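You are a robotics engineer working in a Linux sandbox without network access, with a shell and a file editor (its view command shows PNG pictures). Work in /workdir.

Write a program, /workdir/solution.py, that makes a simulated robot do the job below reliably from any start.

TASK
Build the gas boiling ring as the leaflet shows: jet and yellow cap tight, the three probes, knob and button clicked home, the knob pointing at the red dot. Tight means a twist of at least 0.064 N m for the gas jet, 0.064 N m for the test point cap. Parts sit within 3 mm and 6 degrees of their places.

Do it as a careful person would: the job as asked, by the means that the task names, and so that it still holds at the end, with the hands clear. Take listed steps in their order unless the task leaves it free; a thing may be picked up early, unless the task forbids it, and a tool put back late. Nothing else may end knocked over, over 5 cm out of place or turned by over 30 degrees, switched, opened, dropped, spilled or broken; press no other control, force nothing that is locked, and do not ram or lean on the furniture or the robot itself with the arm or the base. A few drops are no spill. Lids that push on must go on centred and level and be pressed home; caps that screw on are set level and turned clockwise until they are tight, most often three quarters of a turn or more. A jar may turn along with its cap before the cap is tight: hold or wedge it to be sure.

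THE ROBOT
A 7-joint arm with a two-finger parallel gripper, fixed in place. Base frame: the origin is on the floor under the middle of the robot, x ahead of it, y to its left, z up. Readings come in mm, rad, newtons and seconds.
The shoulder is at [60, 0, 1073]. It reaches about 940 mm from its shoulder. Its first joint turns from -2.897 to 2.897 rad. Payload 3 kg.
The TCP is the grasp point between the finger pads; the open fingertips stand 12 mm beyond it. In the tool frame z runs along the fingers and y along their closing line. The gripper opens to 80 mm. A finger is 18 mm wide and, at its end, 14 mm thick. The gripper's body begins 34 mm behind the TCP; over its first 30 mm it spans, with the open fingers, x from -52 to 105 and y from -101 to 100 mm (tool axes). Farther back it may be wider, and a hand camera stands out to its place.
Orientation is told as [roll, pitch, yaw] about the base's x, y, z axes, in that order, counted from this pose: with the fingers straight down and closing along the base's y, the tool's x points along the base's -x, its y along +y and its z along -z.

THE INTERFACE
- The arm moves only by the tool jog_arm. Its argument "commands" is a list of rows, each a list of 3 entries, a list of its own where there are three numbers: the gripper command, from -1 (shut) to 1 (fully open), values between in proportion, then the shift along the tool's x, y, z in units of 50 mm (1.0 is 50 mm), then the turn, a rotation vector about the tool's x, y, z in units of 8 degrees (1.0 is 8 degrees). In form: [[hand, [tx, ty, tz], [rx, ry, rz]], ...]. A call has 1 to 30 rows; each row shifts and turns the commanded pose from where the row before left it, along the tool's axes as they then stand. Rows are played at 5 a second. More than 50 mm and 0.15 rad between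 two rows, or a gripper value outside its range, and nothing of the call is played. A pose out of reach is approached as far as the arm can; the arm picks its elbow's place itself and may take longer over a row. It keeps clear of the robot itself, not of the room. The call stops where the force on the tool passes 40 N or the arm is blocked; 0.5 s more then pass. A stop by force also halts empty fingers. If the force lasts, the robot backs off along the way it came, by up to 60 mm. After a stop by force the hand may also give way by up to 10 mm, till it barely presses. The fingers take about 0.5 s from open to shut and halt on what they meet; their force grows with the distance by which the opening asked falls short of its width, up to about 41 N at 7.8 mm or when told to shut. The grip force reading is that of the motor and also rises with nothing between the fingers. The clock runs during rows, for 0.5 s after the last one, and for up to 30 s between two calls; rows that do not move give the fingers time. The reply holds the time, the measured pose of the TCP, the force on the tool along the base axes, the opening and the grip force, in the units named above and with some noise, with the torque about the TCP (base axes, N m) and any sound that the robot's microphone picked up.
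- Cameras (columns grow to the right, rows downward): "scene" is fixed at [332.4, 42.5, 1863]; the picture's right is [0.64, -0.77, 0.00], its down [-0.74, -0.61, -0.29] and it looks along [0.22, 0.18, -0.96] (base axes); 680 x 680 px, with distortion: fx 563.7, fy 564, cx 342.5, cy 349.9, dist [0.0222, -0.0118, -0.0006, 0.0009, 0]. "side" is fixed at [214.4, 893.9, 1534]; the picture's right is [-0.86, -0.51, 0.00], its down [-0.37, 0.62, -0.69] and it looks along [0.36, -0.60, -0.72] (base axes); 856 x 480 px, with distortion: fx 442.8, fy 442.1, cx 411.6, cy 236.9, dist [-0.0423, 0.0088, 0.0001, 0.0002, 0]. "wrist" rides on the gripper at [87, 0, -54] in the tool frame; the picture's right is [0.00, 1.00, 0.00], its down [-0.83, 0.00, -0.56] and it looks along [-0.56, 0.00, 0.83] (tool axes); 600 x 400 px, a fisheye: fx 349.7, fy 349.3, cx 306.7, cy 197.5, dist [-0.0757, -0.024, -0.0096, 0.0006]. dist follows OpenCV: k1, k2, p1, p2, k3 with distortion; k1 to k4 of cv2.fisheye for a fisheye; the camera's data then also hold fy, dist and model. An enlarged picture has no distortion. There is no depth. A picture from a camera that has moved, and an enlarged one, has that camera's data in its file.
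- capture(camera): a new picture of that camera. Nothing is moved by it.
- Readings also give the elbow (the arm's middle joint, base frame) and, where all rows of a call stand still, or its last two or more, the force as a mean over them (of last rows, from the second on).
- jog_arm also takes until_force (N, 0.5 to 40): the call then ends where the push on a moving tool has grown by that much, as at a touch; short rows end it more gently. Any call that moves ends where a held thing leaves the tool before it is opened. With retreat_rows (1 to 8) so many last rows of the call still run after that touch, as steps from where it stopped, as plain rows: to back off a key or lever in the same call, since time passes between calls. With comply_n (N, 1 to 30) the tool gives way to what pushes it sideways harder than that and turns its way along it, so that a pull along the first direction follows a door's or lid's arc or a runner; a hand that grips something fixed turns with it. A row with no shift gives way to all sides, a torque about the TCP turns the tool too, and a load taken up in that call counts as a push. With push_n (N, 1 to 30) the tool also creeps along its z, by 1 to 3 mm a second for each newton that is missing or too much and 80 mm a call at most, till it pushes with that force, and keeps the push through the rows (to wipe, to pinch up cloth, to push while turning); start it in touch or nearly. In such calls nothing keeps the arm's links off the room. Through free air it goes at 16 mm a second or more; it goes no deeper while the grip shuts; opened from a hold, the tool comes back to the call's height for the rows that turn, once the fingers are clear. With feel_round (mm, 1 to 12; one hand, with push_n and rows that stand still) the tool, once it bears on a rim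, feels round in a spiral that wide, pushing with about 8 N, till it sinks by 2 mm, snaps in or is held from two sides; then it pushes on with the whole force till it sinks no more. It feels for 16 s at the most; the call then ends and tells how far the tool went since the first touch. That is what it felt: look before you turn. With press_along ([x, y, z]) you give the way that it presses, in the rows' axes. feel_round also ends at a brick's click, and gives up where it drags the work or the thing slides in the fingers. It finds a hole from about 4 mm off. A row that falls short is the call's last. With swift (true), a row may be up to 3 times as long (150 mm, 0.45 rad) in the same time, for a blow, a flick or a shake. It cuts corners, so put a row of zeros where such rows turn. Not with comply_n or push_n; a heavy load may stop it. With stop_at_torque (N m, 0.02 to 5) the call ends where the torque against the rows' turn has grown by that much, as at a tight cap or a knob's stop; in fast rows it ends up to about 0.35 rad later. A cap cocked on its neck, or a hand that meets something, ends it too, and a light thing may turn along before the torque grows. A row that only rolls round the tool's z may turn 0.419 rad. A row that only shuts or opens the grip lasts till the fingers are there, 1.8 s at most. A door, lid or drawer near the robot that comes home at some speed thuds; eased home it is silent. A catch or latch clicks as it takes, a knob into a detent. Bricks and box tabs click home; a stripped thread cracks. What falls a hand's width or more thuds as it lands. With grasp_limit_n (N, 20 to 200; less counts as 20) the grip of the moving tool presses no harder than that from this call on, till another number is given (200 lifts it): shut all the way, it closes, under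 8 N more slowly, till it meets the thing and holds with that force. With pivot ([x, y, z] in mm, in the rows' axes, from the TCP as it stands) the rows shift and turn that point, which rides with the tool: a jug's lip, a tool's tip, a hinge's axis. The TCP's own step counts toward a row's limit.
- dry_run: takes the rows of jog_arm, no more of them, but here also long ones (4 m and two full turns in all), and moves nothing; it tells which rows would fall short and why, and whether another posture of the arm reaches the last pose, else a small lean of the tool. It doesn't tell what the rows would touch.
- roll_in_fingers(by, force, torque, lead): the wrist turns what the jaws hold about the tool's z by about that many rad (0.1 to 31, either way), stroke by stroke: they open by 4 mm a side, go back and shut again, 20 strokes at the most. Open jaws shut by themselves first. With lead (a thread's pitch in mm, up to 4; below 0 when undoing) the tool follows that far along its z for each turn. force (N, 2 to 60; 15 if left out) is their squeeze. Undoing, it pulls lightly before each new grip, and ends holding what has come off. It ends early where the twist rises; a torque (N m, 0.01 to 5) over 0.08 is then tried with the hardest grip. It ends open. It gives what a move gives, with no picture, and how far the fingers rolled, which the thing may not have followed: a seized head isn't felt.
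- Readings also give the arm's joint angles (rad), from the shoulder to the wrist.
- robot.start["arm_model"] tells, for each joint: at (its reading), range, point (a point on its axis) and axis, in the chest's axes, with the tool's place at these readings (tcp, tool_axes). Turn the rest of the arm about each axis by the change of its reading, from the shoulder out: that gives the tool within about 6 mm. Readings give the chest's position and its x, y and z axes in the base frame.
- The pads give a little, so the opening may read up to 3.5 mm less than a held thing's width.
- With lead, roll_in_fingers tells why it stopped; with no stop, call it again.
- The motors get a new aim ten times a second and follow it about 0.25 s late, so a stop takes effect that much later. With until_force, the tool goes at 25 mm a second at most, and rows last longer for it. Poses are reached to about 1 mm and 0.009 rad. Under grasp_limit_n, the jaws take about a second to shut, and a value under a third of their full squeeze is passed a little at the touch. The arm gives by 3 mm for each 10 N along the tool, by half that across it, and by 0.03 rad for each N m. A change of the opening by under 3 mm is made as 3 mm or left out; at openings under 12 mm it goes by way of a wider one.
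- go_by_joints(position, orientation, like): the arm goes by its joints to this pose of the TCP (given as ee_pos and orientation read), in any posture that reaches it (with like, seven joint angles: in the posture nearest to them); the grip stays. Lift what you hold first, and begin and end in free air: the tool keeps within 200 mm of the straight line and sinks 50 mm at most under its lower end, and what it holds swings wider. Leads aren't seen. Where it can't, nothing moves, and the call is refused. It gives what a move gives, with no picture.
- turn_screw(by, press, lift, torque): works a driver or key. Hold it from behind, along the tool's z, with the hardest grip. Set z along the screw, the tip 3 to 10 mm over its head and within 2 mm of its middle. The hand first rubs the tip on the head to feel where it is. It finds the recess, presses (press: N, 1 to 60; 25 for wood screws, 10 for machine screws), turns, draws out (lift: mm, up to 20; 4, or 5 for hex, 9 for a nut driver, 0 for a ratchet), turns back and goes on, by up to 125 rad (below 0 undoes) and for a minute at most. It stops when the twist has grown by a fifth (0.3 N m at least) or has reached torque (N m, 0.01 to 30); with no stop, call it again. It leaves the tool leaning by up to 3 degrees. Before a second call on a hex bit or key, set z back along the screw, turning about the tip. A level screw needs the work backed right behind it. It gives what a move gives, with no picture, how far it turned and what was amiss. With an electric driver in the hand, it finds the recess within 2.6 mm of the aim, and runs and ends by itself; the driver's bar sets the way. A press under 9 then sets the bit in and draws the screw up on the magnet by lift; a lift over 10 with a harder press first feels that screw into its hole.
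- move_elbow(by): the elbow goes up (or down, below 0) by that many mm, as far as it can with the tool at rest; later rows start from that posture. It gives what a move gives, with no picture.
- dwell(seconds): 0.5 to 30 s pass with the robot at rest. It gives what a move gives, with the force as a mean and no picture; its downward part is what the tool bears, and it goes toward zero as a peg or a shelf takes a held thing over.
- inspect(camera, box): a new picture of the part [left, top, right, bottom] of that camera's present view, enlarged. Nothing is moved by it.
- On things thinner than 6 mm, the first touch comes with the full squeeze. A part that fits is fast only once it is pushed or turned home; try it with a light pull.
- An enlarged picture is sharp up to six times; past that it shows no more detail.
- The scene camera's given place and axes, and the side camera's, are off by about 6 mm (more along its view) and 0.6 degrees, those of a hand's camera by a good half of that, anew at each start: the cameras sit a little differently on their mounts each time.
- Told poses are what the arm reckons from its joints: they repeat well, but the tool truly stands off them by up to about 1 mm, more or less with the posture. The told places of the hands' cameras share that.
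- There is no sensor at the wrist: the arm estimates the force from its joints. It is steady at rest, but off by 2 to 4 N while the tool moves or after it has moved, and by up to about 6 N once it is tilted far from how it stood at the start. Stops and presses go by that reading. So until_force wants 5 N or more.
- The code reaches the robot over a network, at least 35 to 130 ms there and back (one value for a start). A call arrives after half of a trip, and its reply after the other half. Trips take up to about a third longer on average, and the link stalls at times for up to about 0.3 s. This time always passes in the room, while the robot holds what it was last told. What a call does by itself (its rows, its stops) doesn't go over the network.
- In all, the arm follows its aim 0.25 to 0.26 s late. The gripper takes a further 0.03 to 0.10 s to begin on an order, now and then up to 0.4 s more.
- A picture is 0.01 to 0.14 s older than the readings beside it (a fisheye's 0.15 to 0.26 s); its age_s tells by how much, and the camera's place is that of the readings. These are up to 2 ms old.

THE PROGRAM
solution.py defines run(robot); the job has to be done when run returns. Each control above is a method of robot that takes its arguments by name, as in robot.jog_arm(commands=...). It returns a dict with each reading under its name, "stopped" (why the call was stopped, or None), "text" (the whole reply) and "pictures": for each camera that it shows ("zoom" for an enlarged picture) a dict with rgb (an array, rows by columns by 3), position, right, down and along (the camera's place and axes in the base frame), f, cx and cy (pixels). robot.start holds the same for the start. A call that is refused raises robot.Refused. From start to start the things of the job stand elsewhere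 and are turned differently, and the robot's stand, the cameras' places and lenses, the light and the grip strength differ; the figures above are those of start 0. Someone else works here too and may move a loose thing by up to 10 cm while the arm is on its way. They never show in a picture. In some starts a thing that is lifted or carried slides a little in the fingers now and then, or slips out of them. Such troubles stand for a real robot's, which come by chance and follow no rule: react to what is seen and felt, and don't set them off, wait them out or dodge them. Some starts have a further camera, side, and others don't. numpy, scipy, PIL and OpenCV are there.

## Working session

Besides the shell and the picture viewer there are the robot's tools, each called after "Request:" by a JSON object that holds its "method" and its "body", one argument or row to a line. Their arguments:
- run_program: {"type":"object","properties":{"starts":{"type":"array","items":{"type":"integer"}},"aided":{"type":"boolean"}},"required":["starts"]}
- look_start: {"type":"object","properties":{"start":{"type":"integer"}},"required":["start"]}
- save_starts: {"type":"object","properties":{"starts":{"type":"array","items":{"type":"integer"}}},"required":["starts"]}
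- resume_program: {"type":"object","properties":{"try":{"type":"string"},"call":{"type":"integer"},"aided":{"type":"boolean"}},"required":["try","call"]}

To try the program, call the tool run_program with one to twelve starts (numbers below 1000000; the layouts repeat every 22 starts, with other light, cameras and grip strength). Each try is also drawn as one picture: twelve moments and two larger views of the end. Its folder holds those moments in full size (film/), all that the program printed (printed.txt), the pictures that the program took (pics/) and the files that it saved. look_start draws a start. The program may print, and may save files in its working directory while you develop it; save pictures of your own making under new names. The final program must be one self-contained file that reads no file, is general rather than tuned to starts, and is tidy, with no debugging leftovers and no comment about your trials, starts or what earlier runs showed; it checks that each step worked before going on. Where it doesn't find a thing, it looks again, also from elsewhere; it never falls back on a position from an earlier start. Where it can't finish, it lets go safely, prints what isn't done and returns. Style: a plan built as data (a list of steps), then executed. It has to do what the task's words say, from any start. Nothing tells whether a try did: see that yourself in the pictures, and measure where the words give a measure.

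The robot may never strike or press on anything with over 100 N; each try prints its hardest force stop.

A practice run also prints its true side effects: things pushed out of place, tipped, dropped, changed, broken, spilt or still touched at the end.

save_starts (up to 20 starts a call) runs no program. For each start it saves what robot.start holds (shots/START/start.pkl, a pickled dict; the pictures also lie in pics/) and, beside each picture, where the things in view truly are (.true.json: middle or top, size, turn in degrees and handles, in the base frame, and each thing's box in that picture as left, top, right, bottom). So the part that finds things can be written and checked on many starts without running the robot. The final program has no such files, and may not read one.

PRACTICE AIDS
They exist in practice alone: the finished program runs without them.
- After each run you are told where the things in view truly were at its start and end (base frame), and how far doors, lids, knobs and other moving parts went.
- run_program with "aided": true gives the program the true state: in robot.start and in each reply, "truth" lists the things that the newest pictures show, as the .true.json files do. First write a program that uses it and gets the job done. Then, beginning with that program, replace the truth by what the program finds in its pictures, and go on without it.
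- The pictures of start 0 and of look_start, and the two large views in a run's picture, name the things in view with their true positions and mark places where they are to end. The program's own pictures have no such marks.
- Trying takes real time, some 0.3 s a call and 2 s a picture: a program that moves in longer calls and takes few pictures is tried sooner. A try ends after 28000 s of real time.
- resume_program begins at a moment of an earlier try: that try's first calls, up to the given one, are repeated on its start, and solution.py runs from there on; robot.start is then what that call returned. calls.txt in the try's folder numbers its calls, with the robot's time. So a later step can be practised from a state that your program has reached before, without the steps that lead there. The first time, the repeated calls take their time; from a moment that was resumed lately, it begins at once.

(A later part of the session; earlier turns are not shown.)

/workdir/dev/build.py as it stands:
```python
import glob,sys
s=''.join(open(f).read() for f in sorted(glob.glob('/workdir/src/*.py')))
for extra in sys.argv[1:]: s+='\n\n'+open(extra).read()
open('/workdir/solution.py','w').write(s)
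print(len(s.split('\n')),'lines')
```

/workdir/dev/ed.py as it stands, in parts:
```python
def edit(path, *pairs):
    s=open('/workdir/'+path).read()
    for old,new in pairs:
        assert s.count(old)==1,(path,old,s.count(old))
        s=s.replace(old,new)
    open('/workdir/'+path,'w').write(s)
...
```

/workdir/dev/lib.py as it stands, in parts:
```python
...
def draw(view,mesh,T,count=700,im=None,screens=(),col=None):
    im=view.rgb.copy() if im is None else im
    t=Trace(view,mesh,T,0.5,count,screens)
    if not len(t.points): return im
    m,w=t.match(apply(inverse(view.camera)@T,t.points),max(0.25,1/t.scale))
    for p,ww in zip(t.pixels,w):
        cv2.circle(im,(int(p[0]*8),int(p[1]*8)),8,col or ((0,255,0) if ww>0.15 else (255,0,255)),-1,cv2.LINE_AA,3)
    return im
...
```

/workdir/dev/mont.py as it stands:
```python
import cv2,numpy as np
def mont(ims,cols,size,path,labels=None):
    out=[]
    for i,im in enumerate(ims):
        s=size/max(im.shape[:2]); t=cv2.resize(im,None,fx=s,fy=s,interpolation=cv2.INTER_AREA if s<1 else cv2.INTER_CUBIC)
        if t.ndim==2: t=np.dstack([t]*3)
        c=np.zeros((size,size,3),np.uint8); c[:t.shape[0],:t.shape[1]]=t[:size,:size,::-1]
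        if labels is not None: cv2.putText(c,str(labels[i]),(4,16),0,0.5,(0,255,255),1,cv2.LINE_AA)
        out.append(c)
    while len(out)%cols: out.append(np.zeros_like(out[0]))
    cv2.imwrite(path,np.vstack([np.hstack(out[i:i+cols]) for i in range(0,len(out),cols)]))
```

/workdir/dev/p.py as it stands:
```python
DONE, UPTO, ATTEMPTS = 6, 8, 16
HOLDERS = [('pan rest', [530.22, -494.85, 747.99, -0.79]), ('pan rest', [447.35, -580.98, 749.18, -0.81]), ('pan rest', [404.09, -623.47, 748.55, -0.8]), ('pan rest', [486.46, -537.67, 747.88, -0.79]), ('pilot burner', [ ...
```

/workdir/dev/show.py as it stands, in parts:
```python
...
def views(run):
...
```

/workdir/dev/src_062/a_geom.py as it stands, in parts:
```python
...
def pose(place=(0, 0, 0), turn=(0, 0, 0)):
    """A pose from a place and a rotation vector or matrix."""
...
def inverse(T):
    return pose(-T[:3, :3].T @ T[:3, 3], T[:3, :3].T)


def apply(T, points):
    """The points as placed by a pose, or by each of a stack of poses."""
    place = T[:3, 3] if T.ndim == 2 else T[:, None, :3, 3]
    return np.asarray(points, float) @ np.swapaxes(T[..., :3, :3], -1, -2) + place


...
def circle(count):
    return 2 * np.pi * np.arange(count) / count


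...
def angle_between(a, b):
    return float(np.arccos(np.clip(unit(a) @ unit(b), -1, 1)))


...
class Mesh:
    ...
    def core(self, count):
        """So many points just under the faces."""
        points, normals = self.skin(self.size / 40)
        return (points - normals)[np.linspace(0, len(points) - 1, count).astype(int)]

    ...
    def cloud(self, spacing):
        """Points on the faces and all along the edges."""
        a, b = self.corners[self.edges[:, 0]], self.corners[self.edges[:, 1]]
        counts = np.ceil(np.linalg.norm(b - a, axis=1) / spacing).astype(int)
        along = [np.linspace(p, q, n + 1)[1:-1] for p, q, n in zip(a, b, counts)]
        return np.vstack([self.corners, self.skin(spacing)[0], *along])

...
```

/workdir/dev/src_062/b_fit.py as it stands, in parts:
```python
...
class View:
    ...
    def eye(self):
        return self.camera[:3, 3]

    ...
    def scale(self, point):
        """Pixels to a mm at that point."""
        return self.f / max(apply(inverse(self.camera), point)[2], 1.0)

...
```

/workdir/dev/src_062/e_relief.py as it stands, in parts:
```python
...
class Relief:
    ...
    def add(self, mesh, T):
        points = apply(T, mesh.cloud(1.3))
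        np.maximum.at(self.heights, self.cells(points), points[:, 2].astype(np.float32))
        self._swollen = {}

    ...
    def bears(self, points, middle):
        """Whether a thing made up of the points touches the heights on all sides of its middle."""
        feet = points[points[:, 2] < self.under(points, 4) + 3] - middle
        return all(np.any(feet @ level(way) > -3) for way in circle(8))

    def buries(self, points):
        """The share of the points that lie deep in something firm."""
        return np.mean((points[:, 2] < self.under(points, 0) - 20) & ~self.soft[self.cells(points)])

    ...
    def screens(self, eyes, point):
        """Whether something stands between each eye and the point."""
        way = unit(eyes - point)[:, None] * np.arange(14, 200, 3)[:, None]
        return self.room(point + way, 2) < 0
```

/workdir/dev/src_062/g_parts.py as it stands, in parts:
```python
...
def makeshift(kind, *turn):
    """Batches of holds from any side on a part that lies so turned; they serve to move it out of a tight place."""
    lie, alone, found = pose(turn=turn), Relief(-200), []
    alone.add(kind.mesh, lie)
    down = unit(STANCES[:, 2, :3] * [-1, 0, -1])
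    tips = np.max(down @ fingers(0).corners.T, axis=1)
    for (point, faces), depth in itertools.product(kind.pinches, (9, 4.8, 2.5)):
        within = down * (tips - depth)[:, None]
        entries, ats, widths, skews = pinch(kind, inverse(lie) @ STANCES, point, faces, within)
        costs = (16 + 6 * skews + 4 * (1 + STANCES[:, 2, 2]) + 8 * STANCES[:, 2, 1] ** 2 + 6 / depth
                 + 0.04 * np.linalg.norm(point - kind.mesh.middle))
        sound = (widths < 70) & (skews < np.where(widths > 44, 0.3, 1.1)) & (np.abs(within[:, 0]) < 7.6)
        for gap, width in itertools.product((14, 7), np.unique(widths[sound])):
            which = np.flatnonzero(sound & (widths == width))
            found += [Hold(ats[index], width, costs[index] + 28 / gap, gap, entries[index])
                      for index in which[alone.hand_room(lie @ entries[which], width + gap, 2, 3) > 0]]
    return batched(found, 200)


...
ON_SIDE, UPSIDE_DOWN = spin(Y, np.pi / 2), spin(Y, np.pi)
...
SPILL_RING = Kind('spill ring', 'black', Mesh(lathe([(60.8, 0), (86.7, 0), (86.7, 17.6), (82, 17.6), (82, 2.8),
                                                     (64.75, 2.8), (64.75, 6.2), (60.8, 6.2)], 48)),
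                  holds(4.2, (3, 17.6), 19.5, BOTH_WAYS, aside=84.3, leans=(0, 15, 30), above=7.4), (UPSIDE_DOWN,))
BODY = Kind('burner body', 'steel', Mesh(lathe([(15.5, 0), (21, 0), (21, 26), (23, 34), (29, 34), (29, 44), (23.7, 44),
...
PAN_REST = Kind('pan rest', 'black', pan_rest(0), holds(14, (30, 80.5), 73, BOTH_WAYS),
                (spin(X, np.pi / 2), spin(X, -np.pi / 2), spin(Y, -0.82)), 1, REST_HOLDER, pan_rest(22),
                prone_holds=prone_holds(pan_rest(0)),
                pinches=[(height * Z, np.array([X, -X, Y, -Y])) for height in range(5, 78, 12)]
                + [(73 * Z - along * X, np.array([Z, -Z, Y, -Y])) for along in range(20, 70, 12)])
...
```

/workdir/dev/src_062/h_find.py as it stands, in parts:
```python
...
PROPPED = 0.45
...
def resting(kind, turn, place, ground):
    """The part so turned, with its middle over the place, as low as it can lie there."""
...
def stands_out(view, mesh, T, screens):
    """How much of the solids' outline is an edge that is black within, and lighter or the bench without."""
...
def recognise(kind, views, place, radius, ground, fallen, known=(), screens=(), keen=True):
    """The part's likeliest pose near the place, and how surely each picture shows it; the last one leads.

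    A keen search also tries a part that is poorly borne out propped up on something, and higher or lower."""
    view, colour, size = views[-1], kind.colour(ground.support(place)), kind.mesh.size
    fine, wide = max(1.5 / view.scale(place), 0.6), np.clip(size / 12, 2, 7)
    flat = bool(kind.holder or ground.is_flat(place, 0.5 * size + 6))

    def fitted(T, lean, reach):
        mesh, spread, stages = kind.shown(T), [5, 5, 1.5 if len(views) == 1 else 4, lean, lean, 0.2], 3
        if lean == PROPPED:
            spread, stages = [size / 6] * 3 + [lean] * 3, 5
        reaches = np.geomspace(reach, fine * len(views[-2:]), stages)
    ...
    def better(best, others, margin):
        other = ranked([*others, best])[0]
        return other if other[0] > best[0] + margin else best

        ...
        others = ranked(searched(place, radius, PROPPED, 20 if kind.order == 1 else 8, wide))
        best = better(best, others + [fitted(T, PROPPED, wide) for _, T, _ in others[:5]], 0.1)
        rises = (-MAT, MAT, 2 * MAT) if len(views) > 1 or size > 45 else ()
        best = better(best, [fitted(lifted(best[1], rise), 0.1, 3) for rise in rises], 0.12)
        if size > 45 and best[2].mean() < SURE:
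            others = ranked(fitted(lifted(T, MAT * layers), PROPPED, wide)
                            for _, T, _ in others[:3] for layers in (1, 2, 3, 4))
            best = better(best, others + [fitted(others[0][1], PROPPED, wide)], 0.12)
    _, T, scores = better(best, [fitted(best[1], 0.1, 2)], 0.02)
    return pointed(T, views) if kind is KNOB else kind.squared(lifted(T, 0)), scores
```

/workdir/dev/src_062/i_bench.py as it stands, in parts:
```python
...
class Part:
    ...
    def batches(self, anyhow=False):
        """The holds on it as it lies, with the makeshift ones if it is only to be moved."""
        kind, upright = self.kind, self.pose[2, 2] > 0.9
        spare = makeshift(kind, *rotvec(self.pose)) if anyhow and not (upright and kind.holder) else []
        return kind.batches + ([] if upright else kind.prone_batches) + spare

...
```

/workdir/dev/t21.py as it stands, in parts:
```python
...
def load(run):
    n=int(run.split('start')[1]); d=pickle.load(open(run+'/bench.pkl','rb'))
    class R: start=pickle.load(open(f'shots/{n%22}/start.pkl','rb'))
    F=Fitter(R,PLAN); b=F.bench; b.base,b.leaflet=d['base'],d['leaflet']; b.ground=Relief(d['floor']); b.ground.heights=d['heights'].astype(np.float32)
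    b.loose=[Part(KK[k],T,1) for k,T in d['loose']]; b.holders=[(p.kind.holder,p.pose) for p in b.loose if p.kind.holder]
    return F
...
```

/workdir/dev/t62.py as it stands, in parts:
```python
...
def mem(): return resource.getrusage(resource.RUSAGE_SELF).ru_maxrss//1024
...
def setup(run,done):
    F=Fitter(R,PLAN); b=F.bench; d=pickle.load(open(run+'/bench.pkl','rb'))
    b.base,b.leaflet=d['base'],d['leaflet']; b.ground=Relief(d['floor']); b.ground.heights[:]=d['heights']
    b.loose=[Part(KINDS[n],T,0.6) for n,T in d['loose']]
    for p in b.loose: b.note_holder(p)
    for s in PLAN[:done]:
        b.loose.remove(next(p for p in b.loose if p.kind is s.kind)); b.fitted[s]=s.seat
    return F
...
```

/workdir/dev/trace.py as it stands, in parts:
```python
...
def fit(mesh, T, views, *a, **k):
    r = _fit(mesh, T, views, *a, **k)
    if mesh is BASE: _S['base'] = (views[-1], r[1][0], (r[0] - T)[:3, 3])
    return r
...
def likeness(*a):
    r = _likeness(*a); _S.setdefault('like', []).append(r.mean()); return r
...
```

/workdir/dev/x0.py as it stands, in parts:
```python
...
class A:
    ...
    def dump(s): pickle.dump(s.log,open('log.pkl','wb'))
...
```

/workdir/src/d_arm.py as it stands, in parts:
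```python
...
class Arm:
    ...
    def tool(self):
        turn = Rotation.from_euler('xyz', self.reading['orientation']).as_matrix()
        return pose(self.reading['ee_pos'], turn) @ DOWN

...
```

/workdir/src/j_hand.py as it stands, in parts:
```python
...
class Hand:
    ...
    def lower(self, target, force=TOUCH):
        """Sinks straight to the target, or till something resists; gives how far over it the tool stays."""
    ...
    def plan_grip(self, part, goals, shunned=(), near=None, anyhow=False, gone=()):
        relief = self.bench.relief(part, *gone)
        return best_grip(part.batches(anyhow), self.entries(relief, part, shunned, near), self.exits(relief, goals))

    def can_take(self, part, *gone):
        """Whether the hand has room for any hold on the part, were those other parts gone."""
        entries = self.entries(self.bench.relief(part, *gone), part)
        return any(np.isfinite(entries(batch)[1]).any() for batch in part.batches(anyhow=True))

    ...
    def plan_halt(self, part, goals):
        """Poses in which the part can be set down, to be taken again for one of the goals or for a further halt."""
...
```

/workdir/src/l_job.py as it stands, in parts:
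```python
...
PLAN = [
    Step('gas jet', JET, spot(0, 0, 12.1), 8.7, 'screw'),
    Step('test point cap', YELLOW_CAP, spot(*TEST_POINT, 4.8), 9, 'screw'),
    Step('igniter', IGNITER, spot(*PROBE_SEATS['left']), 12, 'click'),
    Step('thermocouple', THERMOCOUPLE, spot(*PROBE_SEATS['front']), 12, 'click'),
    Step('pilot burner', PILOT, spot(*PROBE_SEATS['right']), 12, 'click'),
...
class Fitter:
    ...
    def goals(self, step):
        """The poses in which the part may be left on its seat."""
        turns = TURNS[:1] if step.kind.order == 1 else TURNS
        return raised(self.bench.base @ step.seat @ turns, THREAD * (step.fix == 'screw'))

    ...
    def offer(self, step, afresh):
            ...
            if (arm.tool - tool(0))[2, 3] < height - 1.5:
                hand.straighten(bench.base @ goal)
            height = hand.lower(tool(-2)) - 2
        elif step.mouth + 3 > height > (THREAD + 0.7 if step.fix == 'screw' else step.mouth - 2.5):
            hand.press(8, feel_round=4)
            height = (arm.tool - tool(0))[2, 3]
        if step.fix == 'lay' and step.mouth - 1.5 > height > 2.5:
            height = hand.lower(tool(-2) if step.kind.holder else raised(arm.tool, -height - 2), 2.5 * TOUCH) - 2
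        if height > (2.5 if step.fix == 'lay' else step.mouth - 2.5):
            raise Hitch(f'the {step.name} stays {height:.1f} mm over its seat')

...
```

View /workdir/v/a.png

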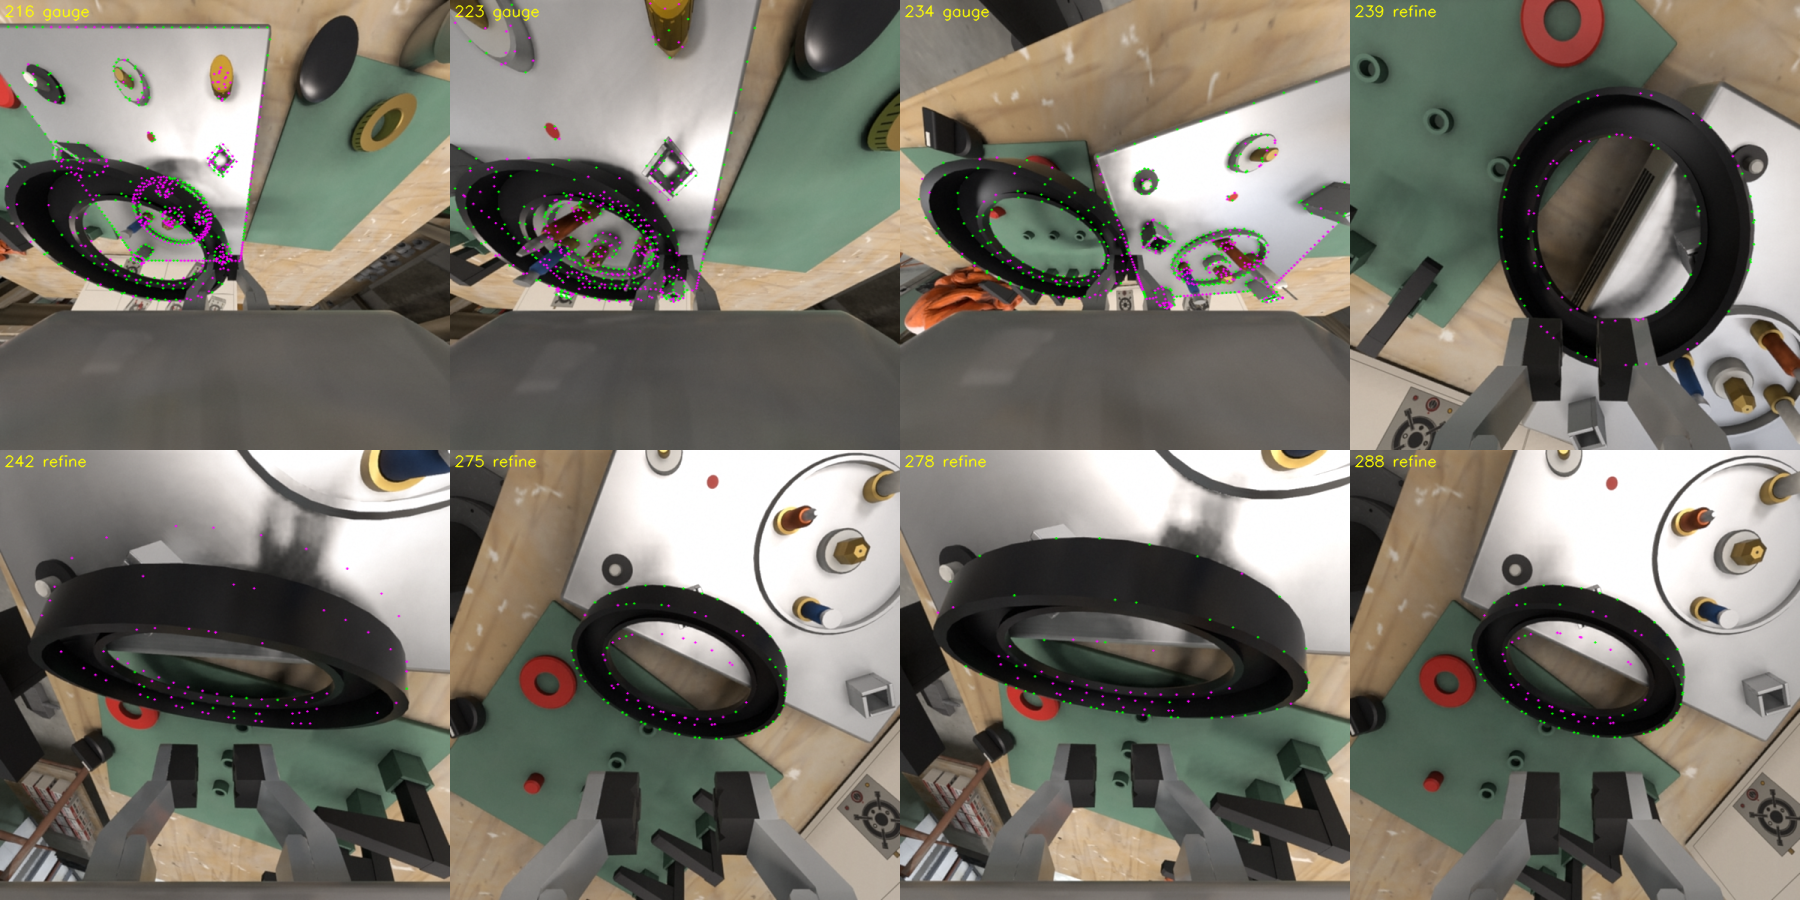

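```bash
cd /workdir && grep -H "stays" runs/0[3-6]*/trace.txt | cut -c1-120; grep -H -B6 -A12 "not seen in the fingers" runs/063_start117/trace.txt runs/063_start119/trace.txt | cut -d/ -f2- | cut -c1-190; grep -B8 -A3 "HITCH" runs/063_start115/trace.txt | cut -c1-190; grep -B14 -A3 "REVIEWED .'burner cap" runs/063_start120/trace.txt | cut -c1-170
```

```text
runs/043_start21/trace.txt:[484] HITCH the pan rest stays 3.2 mm over its seat
runs/044_start44/trace.txt:[277] HITCH the burner body stays 2.8 mm over its seat
runs/052_start85/trace.txt:[76] HITCH the gas jet stays 8.0 mm over its seat
runs/052_start85/trace.txt:[91] HITCH the gas jet stays 7.6 mm over its seat
runs/052_start85/trace.txt:[104] HITCH the gas jet stays 7.9 mm over its seat
runs/055_start107/trace.txt:[514] HITCH the knob bezel stays 3.6 mm over its seat
runs/055_start107/trace.txt:[558] HITCH the knob bezel stays 4.2 mm over its seat
runs/063_start116/trace.txt:[230] HITCH the spill ring stays 3.2 mm over its seat
063_start117/trace.txt-[49] MEMORY 412
063_start117/trace.txt-[51]   refine gas jet True 0.59 at [ 296.2 -549.4  755.2] tilt 89
063_start117/trace.txt-[51]   plan cost 27.8 at [-11.3  -1.9  14.5] hold lean 56 tool x [-0.7 -0.4 -0.6] z [ 0.4  0.5 -0.8]
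063_start117/trace.txt-[52] MEMORY 467
063_start117/trace.txt-[56]   lower 1.6 [ 0.  -0.5] F [0.4, -0.1, 1.7]
063_start117/trace.txt-[57]   grasp 13.5/24.0 gap 14 skew 0.7 [-2.6 -3.6 18. ]
063_start117/trace.txt:[60] HITCH the gas jet is not seen in the fingers
063_start117/trace.txt-[60]   gauge [0. 0. 0.] [0. 0. 0.] 0.04 0.10 n180 at [709.2 -18.4 781.5] tilt 0
063_start117/trace.txt-[61]   RECOVERED True
063_start117/trace.txt-[67]   lower 2.5 [-0.1 -0.6] F [0.0, -0.9, 3.2]
063_start117/trace.txt-[68]   REVIEWED ['gas jet', 'test point cap', 'igniter']
063_start117/trace.txt-[71]   refine gas jet True 0.59 at [ 521.6 -289.4  817.1] tilt 90
063_start117/trace.txt-[71]   plan cost 5.7 at [-7.  0. 15.] hold lean 30 tool x [-0.4 -0.3 -0.9] z [ 0.7  0.5 -0.5]
063_start117/trace.txt-[74]   refine gas jet True 0.46 at [ 521.7 -289.6  817.3] tilt 90
063_start117/trace.txt-[74]   plan cost 5.6 at [-7.   0.  13.5] hold lean 30 tool x [-0.4 -0.3 -0.9] z [ 0.7  0.5 -0.5]
063_start117/trace.txt-[79]   lower -0.0 [0.4 0.1] F [0.6, -1.9, -2.3]
063_start117/trace.txt-[80]   grasp 16.2/16 gap 16 skew 0.0 [-0.2  0.2 14.9]
063_start117/trace.txt-[83]   gauge [ 0.1 -0.1  0.3] [-0.  0. -0.] 0.31 0.31 n30 at [ 597.4 -253.8  864.9] tilt 0
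063_start117/trace.txt-[83]      base 0.50 [-0.9 -0.7  0.5]
--
063_start119/trace.txt-[36]   HALT [484.2 358.2 810.1] [0. 0. 1.]
063_start119/trace.txt-[36]   plan cost 26.1 at [-8.   3.9 13.1] hold lean 71 tool x [-0.9 -0.2 -0.4] z [ 0.4  0.1 -0.9]
063_start119/trace.txt-[39]   refine gas jet True 0.63 at [ 401.8 -208.3  747.9] tilt 90
063_start119/trace.txt-[39]   plan cost 26.0 at [-8.1  3.8 13.2] hold lean 70 tool x [-0.9 -0.2 -0.4] z [ 0.4  0.1 -0.9]
063_start119/trace.txt-[44]   lower -0.3 [0.1 0.3] F [0.3, 0.2, 0.8]
063_start119/trace.txt-[45]   grasp 20.8/24.0 gap 14 skew 0.6 [-8.6  3.8 12.9]
063_start119/trace.txt:[49] HITCH the gas jet is not seen in the fingers
063_start119/trace.txt-[49]   gauge [0. 0. 0.] [0. 0. 0.] 0.07 0.13 n180 at [484.9 357.9 844.8] tilt 0
063_start119/trace.txt-[50]   RECOVERED True
063_start119/trace.txt-[56]   lower 0.6 [ 0.3 -0.3] F [0.9, -0.6, 3.9]
063_start119/trace.txt-[57]   REVIEWED ['gas jet', 'test point cap', 'igniter']
063_start119/trace.txt-[60]   refine gas jet True 0.71 at [484.  362.4 818.2] tilt 90
063_start119/trace.txt-[60]   plan cost 10.7 at [-7.   0.  19.5] hold lean 65 tool x [ 0.3 -0.9 -0.4] z [-0.1  0.4 -0.9]
063_start119/trace.txt-[63]   refine gas jet True 0.46 at [484.  362.1 818.1] tilt 90
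063_start119/trace.txt-[63]   plan cost 10.7 at [-7.   0.  19.5] hold lean 65 tool x [ 0.3 -0.9 -0.4] z [-0.1  0.4 -0.9]
063_start119/trace.txt-[68]   lower -0.2 [-1.   0.4] F [2.5, -0.8, 2.0]
063_start119/trace.txt-[69]   grasp 16.0/16 gap 16 skew 0.0 [-14.2  -0.9  14.1]
063_start119/trace.txt-[72]   gauge [0.6 1.1 0.8] [-0.   0.  -0.1] 0.49 0.49 n30 at [503.3 267.4 866.4] tilt 0
063_start119/trace.txt-[72]      base 0.45 [ 0.3  0.  -0.2]
[45]   grasp 21.3/24.0 gap 14 skew 0.6 [-6.7 -1.   6.9]
[52]   lower 0.5 [0.6 0.3] F [1.5, -1.4, 1.0]
[56]   refine gas jet True 0.61 at [566.1 201.5 818.7] tilt 90
[56]   plan cost 9.2 at [-8.5  0.  13.5] hold lean 60 tool x [-0.5 -0.7 -0.5] z [ 0.3  0.4 -0.9]
[59]   refine gas jet True 0.53 at [564.9 201.  818.7] tilt 90
[59]   plan cost 9.4 at [-7.   0.  16.5] hold lean 60 tool x [-0.5 -0.7 -0.5] z [ 0.3  0.4 -0.9]
[61]     jog_arm {} [549.4, 189.2, 859.1] F [2.1, -1.6, 1.0] w 30.2 ['out of reach, approached as far as the arm can: row 5 (row 5: joint 7 at its end (1 is at the shoulder); short by 1.0 mm
[62]     jog_arm {} [557.9, 192.9, 851.2] F [2.0, -2.8, 1.2] w 30.2 ['out of reach, approached as far as the arm can: row 13 (row 13: joint 5, 7 at its end (1 is at the shoulder); short by 1
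[62] HITCH the arm does not reach the place
[64]   RECOVERED False
[64]   REVIEWED ['gas jet', 'test point cap', 'igniter']
[65]     jog_arm {} [559.0, 191.5, 882.2] F [1.2, -1.1, 0.1] w 39.2 ['out of reach, approached as far as the arm can: row 1 (row 1: joint 5, 7 at its end (1 is at the shoulder); short by 12.
[356]   gauge [-1.1 -0.3  0.2] [ 0.5 -2.7  0.2] 0.32 0.49 n10 at [574.7 228.3 898. ] tilt 3
[356]      base 0.42 [ 0.4 -0.3 -0.6]
[361]   lower 0.5 [-0.   0.1] F [-0.4, 0.0, -2.1]
[362]   gauge [ 0.5 -0.  -0.7] [ 0.1 -0.   0.1] 0.43 0.48 n10 at [574.2 227.3 880.8] tilt 1
[362]      base 0.42 [-0.2  0.2 -0.4]
[366]     jog_arm {'until_force': 7.0} [573.8, 228.2, 881.3] F [-0.7, 0.8, -0.2] w 56.6 ['stopped in row 4: touch']
[366]   lower 3.2 [-0.1  0.4] F [-0.7, 0.8, -0.2]
[366]   offered [-0.4  0.1  1.2]
[369]      base 0.38 [ 0.3  0.1 -0.1]
[369]   seat burner cap [-0.1 -0.3 -1.4] [ 0.7  1.1 -0. ] 0.60
[371]      base 0.41 [ 0.4 -0.4 -1. ]
[371]   seat burner cap [-1.2  0.8 -2. ] [2.7 6.1 1.3] 0.54
[373]   seat burner cap [ 0.8 -0.1  2. ] [-0.   0.6  1.1] 0.37
[373]   seat spill ring [ 0.4  0.6 -0.6] [ 0.6 -0.   0.6] 0.47
[373]   REVIEWED ['burner cap', 'pan rest 1', 'pan rest 2']
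[373] STEP burner cap True clock 946 real 1662
[375]   refine burner cap True 0.34 at [573.7 227.1 869.5] tilt 1
[375]   plan cost 1.7 at [ 0.   0.  19.5] hold lean 0 tool x [ 1.   0.1 -0. ] z [-0.  0. -1.]
```

```bash
cd /workdir && grep -B8 -A14 "stays" runs/055_start107/trace.txt | cut -c1-170; grep -B5 -A12 "stays" runs/044_start44/trace.txt | cut -c1-170; cat dev/res.py dev/mkp.py; cat dev/lib.py | head -60; ls dev | tr '\n' ' '
```

```text
[501]   gauge [ 0.  -0.2 -0.4] [ 0.  0. -0.] 0.38 0.42 n10 at [763.3 222.  857. ] tilt 0
[501]      base 0.37 [ 1.6 -0.4  0.7]
[506]   lower -0.3 [-0.2  0.1] F [0.4, -0.5, 1.3]
[507]   gauge [ 0.1 -0.  -0.2] [-0.2 -0.  -0. ] 0.37 0.37 n10 at [764.5 220.8 828. ] tilt 0
[507]      base 0.37 [-0.5  0.2  0.6]
[511]     jog_arm {'until_force': 7.0} [763.4, 220.5, 826.1] F [-2.2, 0.3, 2.4] w 53.8 ['stopped in row 4: touch']
[511]   lower 6.0 [ 0.1 -0.3] F [-2.2, 0.3, 2.4]
[514]   lower 5.6 [0.3 0.1] F [-9.9, -2.6, 18.3]
[514] HITCH the knob bezel stays 3.6 mm over its seat
[515]     jog_arm {} [763.9, 220.9, 822.7] F [-0.8, 0.8, 2.6] w 52.5 ['stopped in row 1: the force on the tool passed its limit at 40 N (the readings are from after the s
[515] HITCH the arm was stopped: stopped in row 1: the force on the tool passed its limit at 40 N (the readings are from after the stop); the commanded pose is now the me
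[516]   RECOVERED True
[518]   gauge [-1.1 -0.  -2. ] [-0.6 -4.8  0. ] 0.11 0.47 n10 at [512.8 459.7 782.9] tilt 5
[518] HITCH the hand has no room to set the knob bezel down
[519]   RECOVERED True
[519] HITCH the hand has no room to set the knob bezel down
[520]   RECOVERED True
[526]   lower 2.8 [0.  0.5] F [-1.8, -0.5, 5.8]
[530]      base 0.45 [-1.5 -0.3  0.5]
[530]   seat pan rest 4 [-0.4  1.1 -3.9] [0.6 0.6 0.8] 0.41
[530]   seat pan rest 3 [-0.1  1.6 -1.8] [ 0.7 -0.1  0.5] 0.41
[530]   seat pan rest 2 [ 0.8 -1.  -1.9] [-1.1 -1.5 -0.3] 0.36
[530]   seat pan rest 1 [-0.4 -1.1 -4.1] [-0.3  0.4 -0.7] 0.46
--
[546]   gauge [0.  0.2 0.2] [-0.3  0.   0. ] 0.41 0.41 n10 at [763.6 221.  856.7] tilt 0
[546]      base 0.32 [1.6 0.5 0.4]
[551]   lower 0.4 [ 0.1 -0.2] F [-0.5, -0.4, 2.1]
[552]   gauge [ 0.1 -0.1 -0.1] [ 0. -0.  0.] 0.38 0.40 n10 at [764.2 221.2 828.2] tilt 0
[552]      base 0.37 [ 0.  -0.3  0.5]
[555]     jog_arm {'until_force': 7.0} [764.2, 220.8, 828.4] F [0.6, 0.1, 2.4] w 54.1 ['stopped in row 6: touch']
[555]   lower 7.0 [0.2 0.1] F [0.6, 0.1, 2.4]
[558]   lower 6.2 [0.1 0. ] F [-8.6, -2.5, 20.6]
[558] HITCH the knob bezel stays 4.2 mm over its seat
[559]   RECOVERED True
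[562]   gauge [-2.5  0.2  1.3] [ -0.6 -11.7   0. ] 0.07 0.32 n10 at [512.9 459.7 778.3] tilt 12
[567]   gauge [ 0.4 -0.2 -0.3] [-0.3  0.  -0.1] 0.43 0.48 n10 at [763.9 220.7 856. ] tilt 0
[567]      base 0.46 [-0.9 -0.  -0.1]
[572]   lower -0.3 [-0.3 -0. ] F [-0.2, 0.4, 3.0]
[573]   gauge [ 0.1  0.1 -0.1] [-0.1  0.  -0. ] 0.41 0.47 n10 at [762.9 221.1 827.1] tilt 0
[573]      base 0.51 [-0.3 -0.  -0.1]
[577]   lower 2.4 [0.9 0.1] F [-1.8, -1.7, 6.2]
[577]   offered [ 0.2 -0.9  0.4]
[580]      base 0.45 [-0.   0.1 -0.2]
[580]   seat knob bezel [ 0.4 -0.4 -1.2] [-0.6  0.2  0.8] 0.49
[580] STEP knob bezel True clock 1225 real 2197
[582]   refine gas knob True 0.48 at [524.9 -92.9 761.5] tilt 1
[582]   plan cost 0.6 at [-0.  0. 26.] hold lean 0 tool x [-0.3  1.   0. ] z [ 0.  0. -1.]
[271]   gauge [-0.  -0.1 -0.1] [-0.1  0.  -0. ] 0.21 0.21 n50 at [695.4 236.  848.7] tilt 0
[271]      base 0.51 [-0.2 -0.  -0. ]
[275]     jog_arm {'until_force': 7.0} [695.5, 237.2, 853.4] F [-0.4, -1.8, 0.7] w 55.1 ['stopped in row 4: touch']
[275]   lower 4.9 [-0.1  0.3] F [-0.4, -1.8, 0.7]
[277]   lower 4.8 [0.1 0. ] F [-6.0, -4.3, 12.8]
[277] HITCH the burner body stays 2.8 mm over its seat
[278]   RECOVERED True
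[281]   gauge [ 0.5  0.1 -0. ] [-0.1  0.7 -0. ] 0.17 0.18 n50 at [600.5 -26.  788.5] tilt 1
[284]   gauge [-0.4  0.1  0.1] [-0.2  0.  -0.1] 0.19 0.19 n50 at [695.  236.2 873.1] tilt 1
[284]      base 0.47 [ 0.7  0.4 -0. ]
[289]   lower 0.4 [ 0.  -0.2] F [2.1, 0.5, -1.3]
[290]   gauge [-0.1  0.1  0. ] [-0.1 -0.  -0. ] 0.22 0.22 n50 at [695.9 236.5 849.1] tilt 0
[290]      base 0.48 [0.1 0.2 0.1]
[294]   lower 3.3 [-0.5 -0.1] F [-2.5, -0.2, 4.6]
[294]   offered [-0.  -0.5  1.3]
[297]      base 0.49 [-0.3  0.1  0. ]
[297]   seat burner body [ 0.2  0.  -0.1] [ 0.1  0.1 -0.8] 0.60
[297] STEP burner body True clock 734 real 847
# resume: the first DONE steps count as fitted, and only UPTO steps are done
def _run(robot):
    robot.start = {**robot.start, **robot.dwell(seconds=0.5), 'pictures': robot.capture(camera='wrist')['pictures']}
    fitter = Fitter(robot, PLAN)
    fitter.bench.fitted = {s: s.seat for s in PLAN[:DONE]}
    fitter.bench.holders = [(REST_HOLDER if k == 'pan rest' else PROBE_HOLDER, spot(*v)) for k, v in globals().get('HOLDERS', [])]
    built = fitter.bench.built
    fitter.bench.built = lambda: built() if fitter.bench.base is not None else []
    if fitter.prepare():
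        while fitter.left() and PLAN.index(fitter.left()[0]) < UPTO and fitter.perform(fitter.left()[0]): pass
        fitter.withdraw()
    print('left', [s.name for s in fitter.left()])
# writes dev/p.py for a resume: run DONE UPTO ATTEMPTS
import sys,pickle,numpy as np
d=pickle.load(open(sys.argv[1]+'/bench.pkl','rb'))
H=[(k,[round(float(x),2) for x in (*T[:3,3],np.arctan2(T[1,0],T[0,0]))]) for k,T in d['loose'] if k in('pan rest','igniter','thermocouple','pilot burner')]
open('/workdir/dev/p.py','w').write(f"DONE, UPTO, ATTEMPTS = {sys.argv[2]}, {sys.argv[3]}, {sys.argv[4]}\nHOLDERS = {H}\n")
import glob,pickle,sys,os,json,time
sys.path.insert(0,'/workdir/dev')
from mont import mont
for _f in sorted(glob.glob('/workdir/src/*.py')):
    exec(compile(open(_f).read(),_f,'exec'))
np.set_printoptions(precision=2,suppress=True,linewidth=170)
def draw(view,mesh,T,count=700,im=None,screens=(),col=None):
    im=view.rgb.copy() if im is None else im
    t=Trace(view,mesh,T,0.5,count,screens)
    if not len(t.points): return im
    m,w=t.match(apply(inverse(view.camera)@T,t.points),max(0.25,1/t.scale))
    for p,ww in zip(t.pixels,w):
        cv2.circle(im,(int(p[0]*8),int(p[1]*8)),8,col or ((0,255,0) if ww>0.15 else (255,0,255)),-1,cv2.LINE_AA,3)
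    return im
def asview(d):
    v=View.__new__(View); v.cast=(0,0); v.known=[]; v.__dict__.update(d); v.kept={}; return v
def loadlog(run):
    log,truth=pickle.load(open(run+'/log.pkl','rb')); return [(n,asview(d)) for n,d in log],truth
base3.pkl build.py collect.py colours.py cols.pkl crop.py drops.py e1.py e2.py e3.py e4.py e5.py e6.py e7.py e8.py ed.py first.py fitbase.py fitfing.py fithand.py fitparts.py gauges.py ground.py lib.py mkp.py mont.py mounts3.pkl near.py p.py pfit.py raw.py res.py routes.py show.py showlog.py solution_048.py solution_055.py src_024 src_035 src_041 src_043 src_045 src_046 src_047 src_048 src_052b src_054 src_062 src_pre sum.sh t1.py t10.py t11.py t12.py t13.py t14.py t15.py t16.py t17.py t18.py t19.py t2.py t20.py t21.py t22.py t23.py t24.py t25.py t26.py t27.py t28.py t29.py t3.py t30.py t31.py t32.py t33.py t34.py t35.py t36.py t37.py t38.py t39.py t4.py t40.py t5.py t50.py t51.py t52.py t53.py t54.py t55.py t56.py t6.py t60.py t61.py t62.py t63.py t64.py t65.py t7.py t70.py t71.py t72.py t8.py t80.py t9.py trace.py x0.py x1.py x2.py x3.py x4.py 
```

```bash
cd /workdir && cat > /tmp/e2.py <<'EOF'
import sys; sys.path.insert(0,'dev')
from ed import edit
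edit('src/g_parts.py',
("        sound = (widths < 70) & (skews < np.where(widths > 44, 0.3, 1.1)) & (np.abs(within[:, 0]) < 7.6)\n",
 "        sound = (widths > 0) & (widths < 70) & (skews < np.where(widths > 44, 0.3, 1.1)) & (np.abs(within[:, 0]) < 7.6)\n"),
("aside=84.3, leans=(0, 15, 30), above=7.4), (UPSIDE_DOWN,))",
 "aside=84.3, leans=(0, 15, 30), above=7.4), (UPSIDE_DOWN,),\n"
 "                  pinches=[(84.3 * way + 12 * Z, np.array([way, -way])) for way in map(level, circle(8))])"))
edit('src/h_find.py',
("    _, T, scores = better(best, [fitted(best[1], 0.1, 2)], 0.02)\n",
 "    if -0.95 < best[1][2, 2] < -0.3 and not kind.order:\n"
 "        flipped = best[1] @ pose(kind.mesh.middle) @ UPSIDE_DOWN @ pose(-kind.mesh.middle)\n"
 "        best = better(fitted(fitted(flipped, PROPPED, wide)[1], 0.1, 3), [best], 0.1)\n"
 "    _, T, scores = better(best, [fitted(best[1], 0.1, 2)], 0.02)\n"))
edit('src/l_job.py',
("        if height > (2.5 if step.fix == 'lay' else step.mouth - 2.5):", "        if height > (2.5 if step.kind is PAN_REST else step.mouth - 2.5):"))
EOF
python /tmp/e2.py && cat > dev/t81.py <<'EOF'
from t62 import *
from show import views
run='runs/063_start116'
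F=setup(run,5); b,h=F.bench,F.hand
p=next(p for p in b.loose if p.kind is SPILL_RING)
V=[(n,tag,v,s) for n,tag,v,s in views(run) if n>236 and tag=='refine']
seen=set(); ims=[]; labels=[]
for n,tag,v,s in V:
    if n in seen or n>int(sys.argv[1]): continue
    seen.add(n); t=time.time()
    guess=resting(SPILL_RING,np.eye(4),np.array([530,200,800.]),b.ground)
    T,sc=recognise(SPILL_RING,[v],apply(guess,SPILL_RING.mesh.middle),60,b.ground,(False,True),[guess],b.screens(p.middle,p))
    print(n,apply(T,SPILL_RING.mesh.middle),np.degrees(angle_between(T[:3,2],Z)).round(),sc,f'{time.time()-t:.0f}s',flush=True)
    ims.append(draw(v,SPILL_RING.mesh,T,400)); labels.append(str(n))
    pickle.dump(T,open(f'/tmp/T{n}.pkl','wb'))
mont(ims,4,450,'v/a.png',labels)
EOF
PYTHONPATH=dev:$PYTHONPATH python dev/t81.py 280
```

```text
239 [542.56 211.67 799.95] 145.0 [0.31] 4s
242 [538.87 203.66 805.4 ] 38.0 [0.32] 5s
244 [550.94 208.16 773.05] 17.0 [0.] 4s
248 [542.61 212.43 799.92] 144.0 [0.14] 4s
252 [541.54 214.18 797.61] 144.0 [0.4] 4s
254 [539.2  211.57 798.67] 142.0 [0.39] 4s
259 [532.38 211.   812.16] 37.0 [0.17] 4s
262 [563.46 208.97 774.1 ] 18.0 [0.] 4s
266 [541.72 205.71 806.69] 38.0 [0.47] 4s
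270 [541.6  206.85 806.95] 38.0 [0.46] 4s
275 [541.96 211.27 801.87] 148.0 [0.14] 4s
278 [542.17 205.83 807.3 ] 38.0 [0.39] 3s
```

```bash
cd /workdir && cat > dev/t82.py <<'EOF'
from t62 import *
from show import views
run='runs/063_start116'
F=setup(run,5); b,h=F.bench,F.hand; K=SPILL_RING; mesh=K.mesh
V={n:v for n,tag,v,s in views(run) if n>236 and tag=='refine'}
true=pickle.load(open('/tmp/T270.pkl','rb')); ims=[]; labels=[]
def rep(v,T,reaches,spread,name):
    T,sup=fit(mesh,T,[v],spread,reaches,[],160,colour='black')
    like=likeness(K,mesh,T,[v],sup); so=stands_out(v,mesh,T,[])
    print('  ',name,apply(T,mesh.middle),np.degrees(angle_between(T[:3,2],Z)).round(),'sup',sup,'like',like,f'stands {so:.2f}', 'bur',b.ground.buries(apply(T,mesh.core(60))),'borne',b.ground.bears(apply(T, mesh.cloud(4.0)), apply(T, mesh.middle)))
    return T
for n in (239,244,248,252,254,259,262,275):
    v=V[n]; print(n, 'eye',v.eye, 'scale',v.scale(true[:3,3]))
    fine=max(1.5/v.scale(true[:3,3]),0.6)
    A=pickle.load(open(f'/tmp/T{n}.pkl','rb'))
    rep(v,A,np.geomspace(2,fine,3),[5,5,1.5,.1,.1,.2],'found')
    T=rep(v,true,np.geomspace(3,fine,3),[5,5,1.5,.1,.1,.2],'true ')
    ims.append(draw(v,mesh,T,400)); labels.append(str(n))
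    fl=A@pose(mesh.middle)@UPSIDE_DOWN@pose(-mesh.middle)
    rep(v,fl,np.geomspace(7,fine,5),[29]*3+[.45]*3,'flip ')
    rep(v,fl,np.geomspace(14,fine,6),[29]*3+[.45]*3,'flip2')
mont(ims,4,450,'v/a.png',labels)
EOF
PYTHONPATH=dev:$PYTHONPATH python dev/t82.py
```

```text
239 eye [ 484.44  153.53 1009.65] scale 1.9926511721835223
   found [542.5 211.6 800.1] 145.0 sup [0.34] like [0.34] stands 0.60 bur 0.0 borne True
   true  [542.36 206.13 807.17] 38.0 sup [0.42] like [0.42] stands 0.79 bur 0.0 borne True
   flip  [542.46 207.69 805.04] 40.0 sup [0.26] like [0.26] stands 0.47 bur 0.0 borne True
   flip2 [542.38 206.15 807.15] 38.0 sup [0.42] like [0.42] stands 0.75 bur 0.0 borne True
244 eye [ 463.81  348.86 1029.62] scale 1.613653198467535
   found [550.02 207.76 773.02] 17.0 sup [0.08] like [0.08] stands 0.12 bur 0.31666666666666665 borne True
   true  [543.04 205.52 806.71] 38.0 sup [0.41] like [0.41] stands 0.78 bur 0.0 borne True
   flip  [546.38 213.89 784.32] 159.0 sup [0.1] like [0.1] stands 0.14 bur 0.016666666666666666 borne True
   flip2 [546.54 214.58 786.11] 155.0 sup [0.11] like [0.11] stands 0.13 bur 0.016666666666666666 borne True
248 eye [ 407.75  131.52 1030.53] scale 1.6111269199911684
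   found [542.63 212.41 800.06] 145.0 sup [0.32] like [0.32] stands 0.41 bur 0.0 borne True
   true  [542.95 206.63 807.21] 38.0 sup [0.46] like [0.46] stands 0.77 bur 0.0 borne True
   flip  [545.87 212.68 800.19] 34.0 sup [0.19] like [0.19] stands 0.36 bur 0.0 borne True
   flip2 [542.96 206.64 807.19] 38.0 sup [0.46] like [0.46] stands 0.78 bur 0.0 borne True
252 eye [ 621.78   73.75 1037.43] scale 1.564762614515567
   found [541.49 214.4  797.28] 144.0 sup [0.4] like [0.4] stands 0.65 bur 0.0 borne True
   true  [541.96 206.7  807.04] 38.0 sup [0.44] like [0.44] stands 0.82 bur 0.0 borne True
   flip  [542.14 208.86 804.44] 43.0 sup [0.3] like [0.3] stands 0.53 bur 0.0 borne True
   flip2 [541.96 206.72 807.03] 37.0 sup [0.45] like [0.45] stands 0.80 bur 0.0 borne True
254 eye [ 621.98   78.75 1026.53] scale 1.6249642043082406
   found [537.56 212.55 797.66] 141.0 sup [0.29] like [0.29] stands 0.46 bur 0.0 borne True
   true  [542.19 206.83 806.99] 38.0 sup [0.42] like [0.42] stands 0.81 bur 0.0 borne True
   flip  [537.76 211.07 798.29] 42.0 sup [0.26] like [0.26] stands 0.50 bur 0.0 borne True
   flip2 [542.14 206.84 806.95] 38.0 sup [0.43] like [0.43] stands 0.79 bur 0.0 borne True
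259 eye [568.93 299.62 911.35] scale 2.4011056302433382
   found [533.7  210.11 811.51] 37.0 sup [0.25] like [0.25] stands 0.53 bur 0.0 borne False
   true  [542.15 205.91 807.56] 38.0 sup [0.41] like [0.41] stands 0.65 bur 0.0 borne True
   flip  [534.13 213.29 816.59] 141.0 sup [0.19] like [0.19] stands 0.32 bur 0.0 borne True
   flip2 [538.26 210.56 814.43] 141.0 sup [0.18] like [0.18] stands 0.34 bur 0.0 borne False
262 eye [526.3  322.9  945.92] scale 1.9178615989313637
   found [563.8  209.21 774.  ] 19.0 sup [0.07] like [0.07] stands 0.04 bur 0.3 borne True
   true  [542.35 205.75 807.25] 38.0 sup [0.44] like [0.44] stands 0.68 bur 0.0 borne True
   flip  [563.49 207.85 774.99] 160.0 sup [0.09] like [0.09] stands 0.14 bur 0.05 borne True
   flip2 [561.44 211.17 782.04] 155.0 sup [0.11] like [0.11] stands 0.16 bur 0.03333333333333333 borne True
275 eye [ 494.74  288.77 1067.45] scale 1.5935001131501156
   found [542.35 211.4  802.07] 148.0 sup [0.27] like [0.27] stands 0.42 bur 0.0 borne True
   true  [542.95 206.   806.77] 38.0 sup [0.43] like [0.43] stands 0.82 bur 0.0 borne True
   flip  [542.75 209.89 800.6 ] 31.0 sup [0.15] like [0.15] stands 0.24 bur 0.0 borne True
   flip2 [542.9  211.41 806.3 ] 32.0 sup [0.16] like [0.16] stands 0.19 bur 0.0 borne True
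```

```bash
cd /workdir && cat > /tmp/e3.py <<'EOF'
import sys; sys.path.insert(0,'dev')
from ed import edit
edit('src/h_find.py',
("        best = better(fitted(fitted(flipped, PROPPED, wide)[1], 0.1, 3), [best], 0.1)\n",
 "        best = better(fitted(fitted(flipped, PROPPED, 2 * wide)[1], PROPPED, 2 * wide), [best], 0.05)\n"),
("    A keen search also tries a part that is poorly borne out propped up on something, and higher or lower.\"\"\"",
 "    A keen search also tries a part that is poorly borne out propped up on something, and higher or lower.\n"
 "    A round part that leans looks much the same either way up, so both ways are tried.\"\"\""))
EOF
python /tmp/e3.py && PYTHONPATH=dev:$PYTHONPATH python dev/t81.py 300
cat > dev/t83.py <<'EOF'
from t62 import *
run='runs/063_start116'
F=setup(run,5); b,h=F.bench,F.hand; s=PLAN[5]
p=next(p for p in b.loose if p.kind is SPILL_RING); T0=pickle.load(open('/tmp/T270.pkl','rb'))
def T(name,f):
    t=time.time()
    try: r=f()
    except Hitch as e: r=str(e)
    print(name,f'{time.time()-t:.1f}s',mem(),'MB',r if not isinstance(r,np.ndarray) else (r[0][:3,3],r[0][:3,2]),flush=True); return r
def desc(g): return (g.cost,None if g.hold is None else (g.hold.width,g.hold.gap,g.tool[:3,3],g.tool[:3,2],g.tool[:3,1],(inverse(p.pose)@g.tool)[:3,3]))
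mid=SPILL_RING.mesh.middle
for name,P in (('leaning',T0),('leaning flipped',T0@pose(mid)@UPSIDE_DOWN@pose(-mid)),('flat upside down',resting(SPILL_RING,UPSIDE_DOWN,p.middle,b.ground))):
    p.pose=P; print('==',name)
    T('grip',lambda:desc(h.plan_grip(p,F.goals(s))))
    T('batches',lambda:(len(p.batches(True)),sum(map(len,p.batches(True)))))
    if T('can_take',lambda:h.can_take(p)):
        H=T('halt',lambda:h.plan_halt(p,F.goals(s)))
        if not isinstance(H,str): T('grip anyhow',lambda:desc(h.plan_grip(p,H,anyhow=True)))
EOF
PYTHONPATH=dev:$PYTHONPATH python dev/t83.py
```

```text
239 [542.4  206.13 807.21] 38.0 [0.42] 4s
242 [542.26 205.91 807.63] 38.0 [0.42] 5s
244 [550.94 208.16 773.05] 17.0 [0.] 4s
248 [542.99 206.65 807.17] 38.0 [0.47] 4s
252 [541.95 206.67 807.1 ] 37.0 [0.44] 4s
254 [542.15 206.79 806.98] 38.0 [0.42] 4s
259 [542.16 206.08 807.69] 38.0 [0.41] 4s
262 [563.46 208.97 774.1 ] 18.0 [0.] 4s
266 [541.73 205.71 806.69] 38.0 [0.47] 4s
270 [541.6  206.89 806.93] 38.0 [0.47] 4s
275 [541.96 211.27 801.87] 148.0 [0.14] 4s
278 [542.19 205.8  807.27] 38.0 [0.39] 4s
288 [541.77 211.24 801.67] 148.0 [0.17] 4s
291 [541.93 205.99 807.32] 38.0 [0.4] 4s
293 [543.71 205.91 807.24] 38.0 [0.46] 4s
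297 [543.12 206.5  806.87] 38.0 [0.47] 4s
300 [542.28 206.11 807.47] 38.0 [0.38] 4s
== leaning
grip 0.2s 170 MB (np.float64(1.6172505295952608), (4.2, 16, array([622.13, 221.85, 831.11]), array([-0.05,  0.61, -0.79]), array([0.95, 0.28, 0.16]), array([ 21.82, -81.43,  22.5 ])))
batches 1.3s 185 MB (62, 9707)
can_take 0.1s 185 MB True
halt 2.0s 203 MB (array([597.37, 604.2 , 747.  ]), array([0., 0., 1.]))
grip anyhow 0.1s 203 MB (np.float64(0.8466344681904282), (4.2, 16, array([621.99, 223.68, 828.74]), array([-0.05,  0.61, -0.79]), array([0.95, 0.28, 0.16]), array([ 21.82, -81.43,  19.5 ])))
== leaning flipped
grip 0.2s 203 MB (inf, None)
batches 1.1s 203 MB (35, 5199)
can_take 0.1s 203 MB True
halt 1.4s 213 MB (array([597.95, 596.56, 830.46]), array([-0.07,  0.87,  0.49]))
grip anyhow 1.0s 213 MB (np.float64(35.72242898973635), (np.float32(40.0), 14, array([466.69, 203.77, 820.54]), array([ 0.46, -0.23, -0.86]), array([0.89, 0.12, 0.45]), array([-10.31,  74.93,  -0.43])))
== flat upside down
grip 0.2s 213 MB (inf, None)
batches 1.0s 213 MB (47, 7612)
can_take 0.0s 213 MB True
halt 0.5s 221 MB (array([597.37, 604.2 , 764.6 ]), array([ 0.,  0., -1.]))
grip anyhow 0.1s 221 MB (np.float64(23.717246978196258), (np.float32(28.0), 14, array([533.45, 604.48, 760.5 ]), array([ 0.  ,  0.26, -0.97]), array([-1.,  0.,  0.]), array([73.3,  0. ,  4.1])))
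```

```bash
cd /workdir && python dev/mkp.py runs/063_start116 5 7 16 && python dev/build.py dev/trace.py dev/res.py dev/p.py && sed -n 234,239p runs/063_start116/calls.txt
```

```text
2588 lines
234 621.3 s inspect
235 624.9 s jog_arm
236 626.3 s jog_arm
237 627.5 s jog_arm
238 629.3 s jog_arm
239 629.4 s inspect
```

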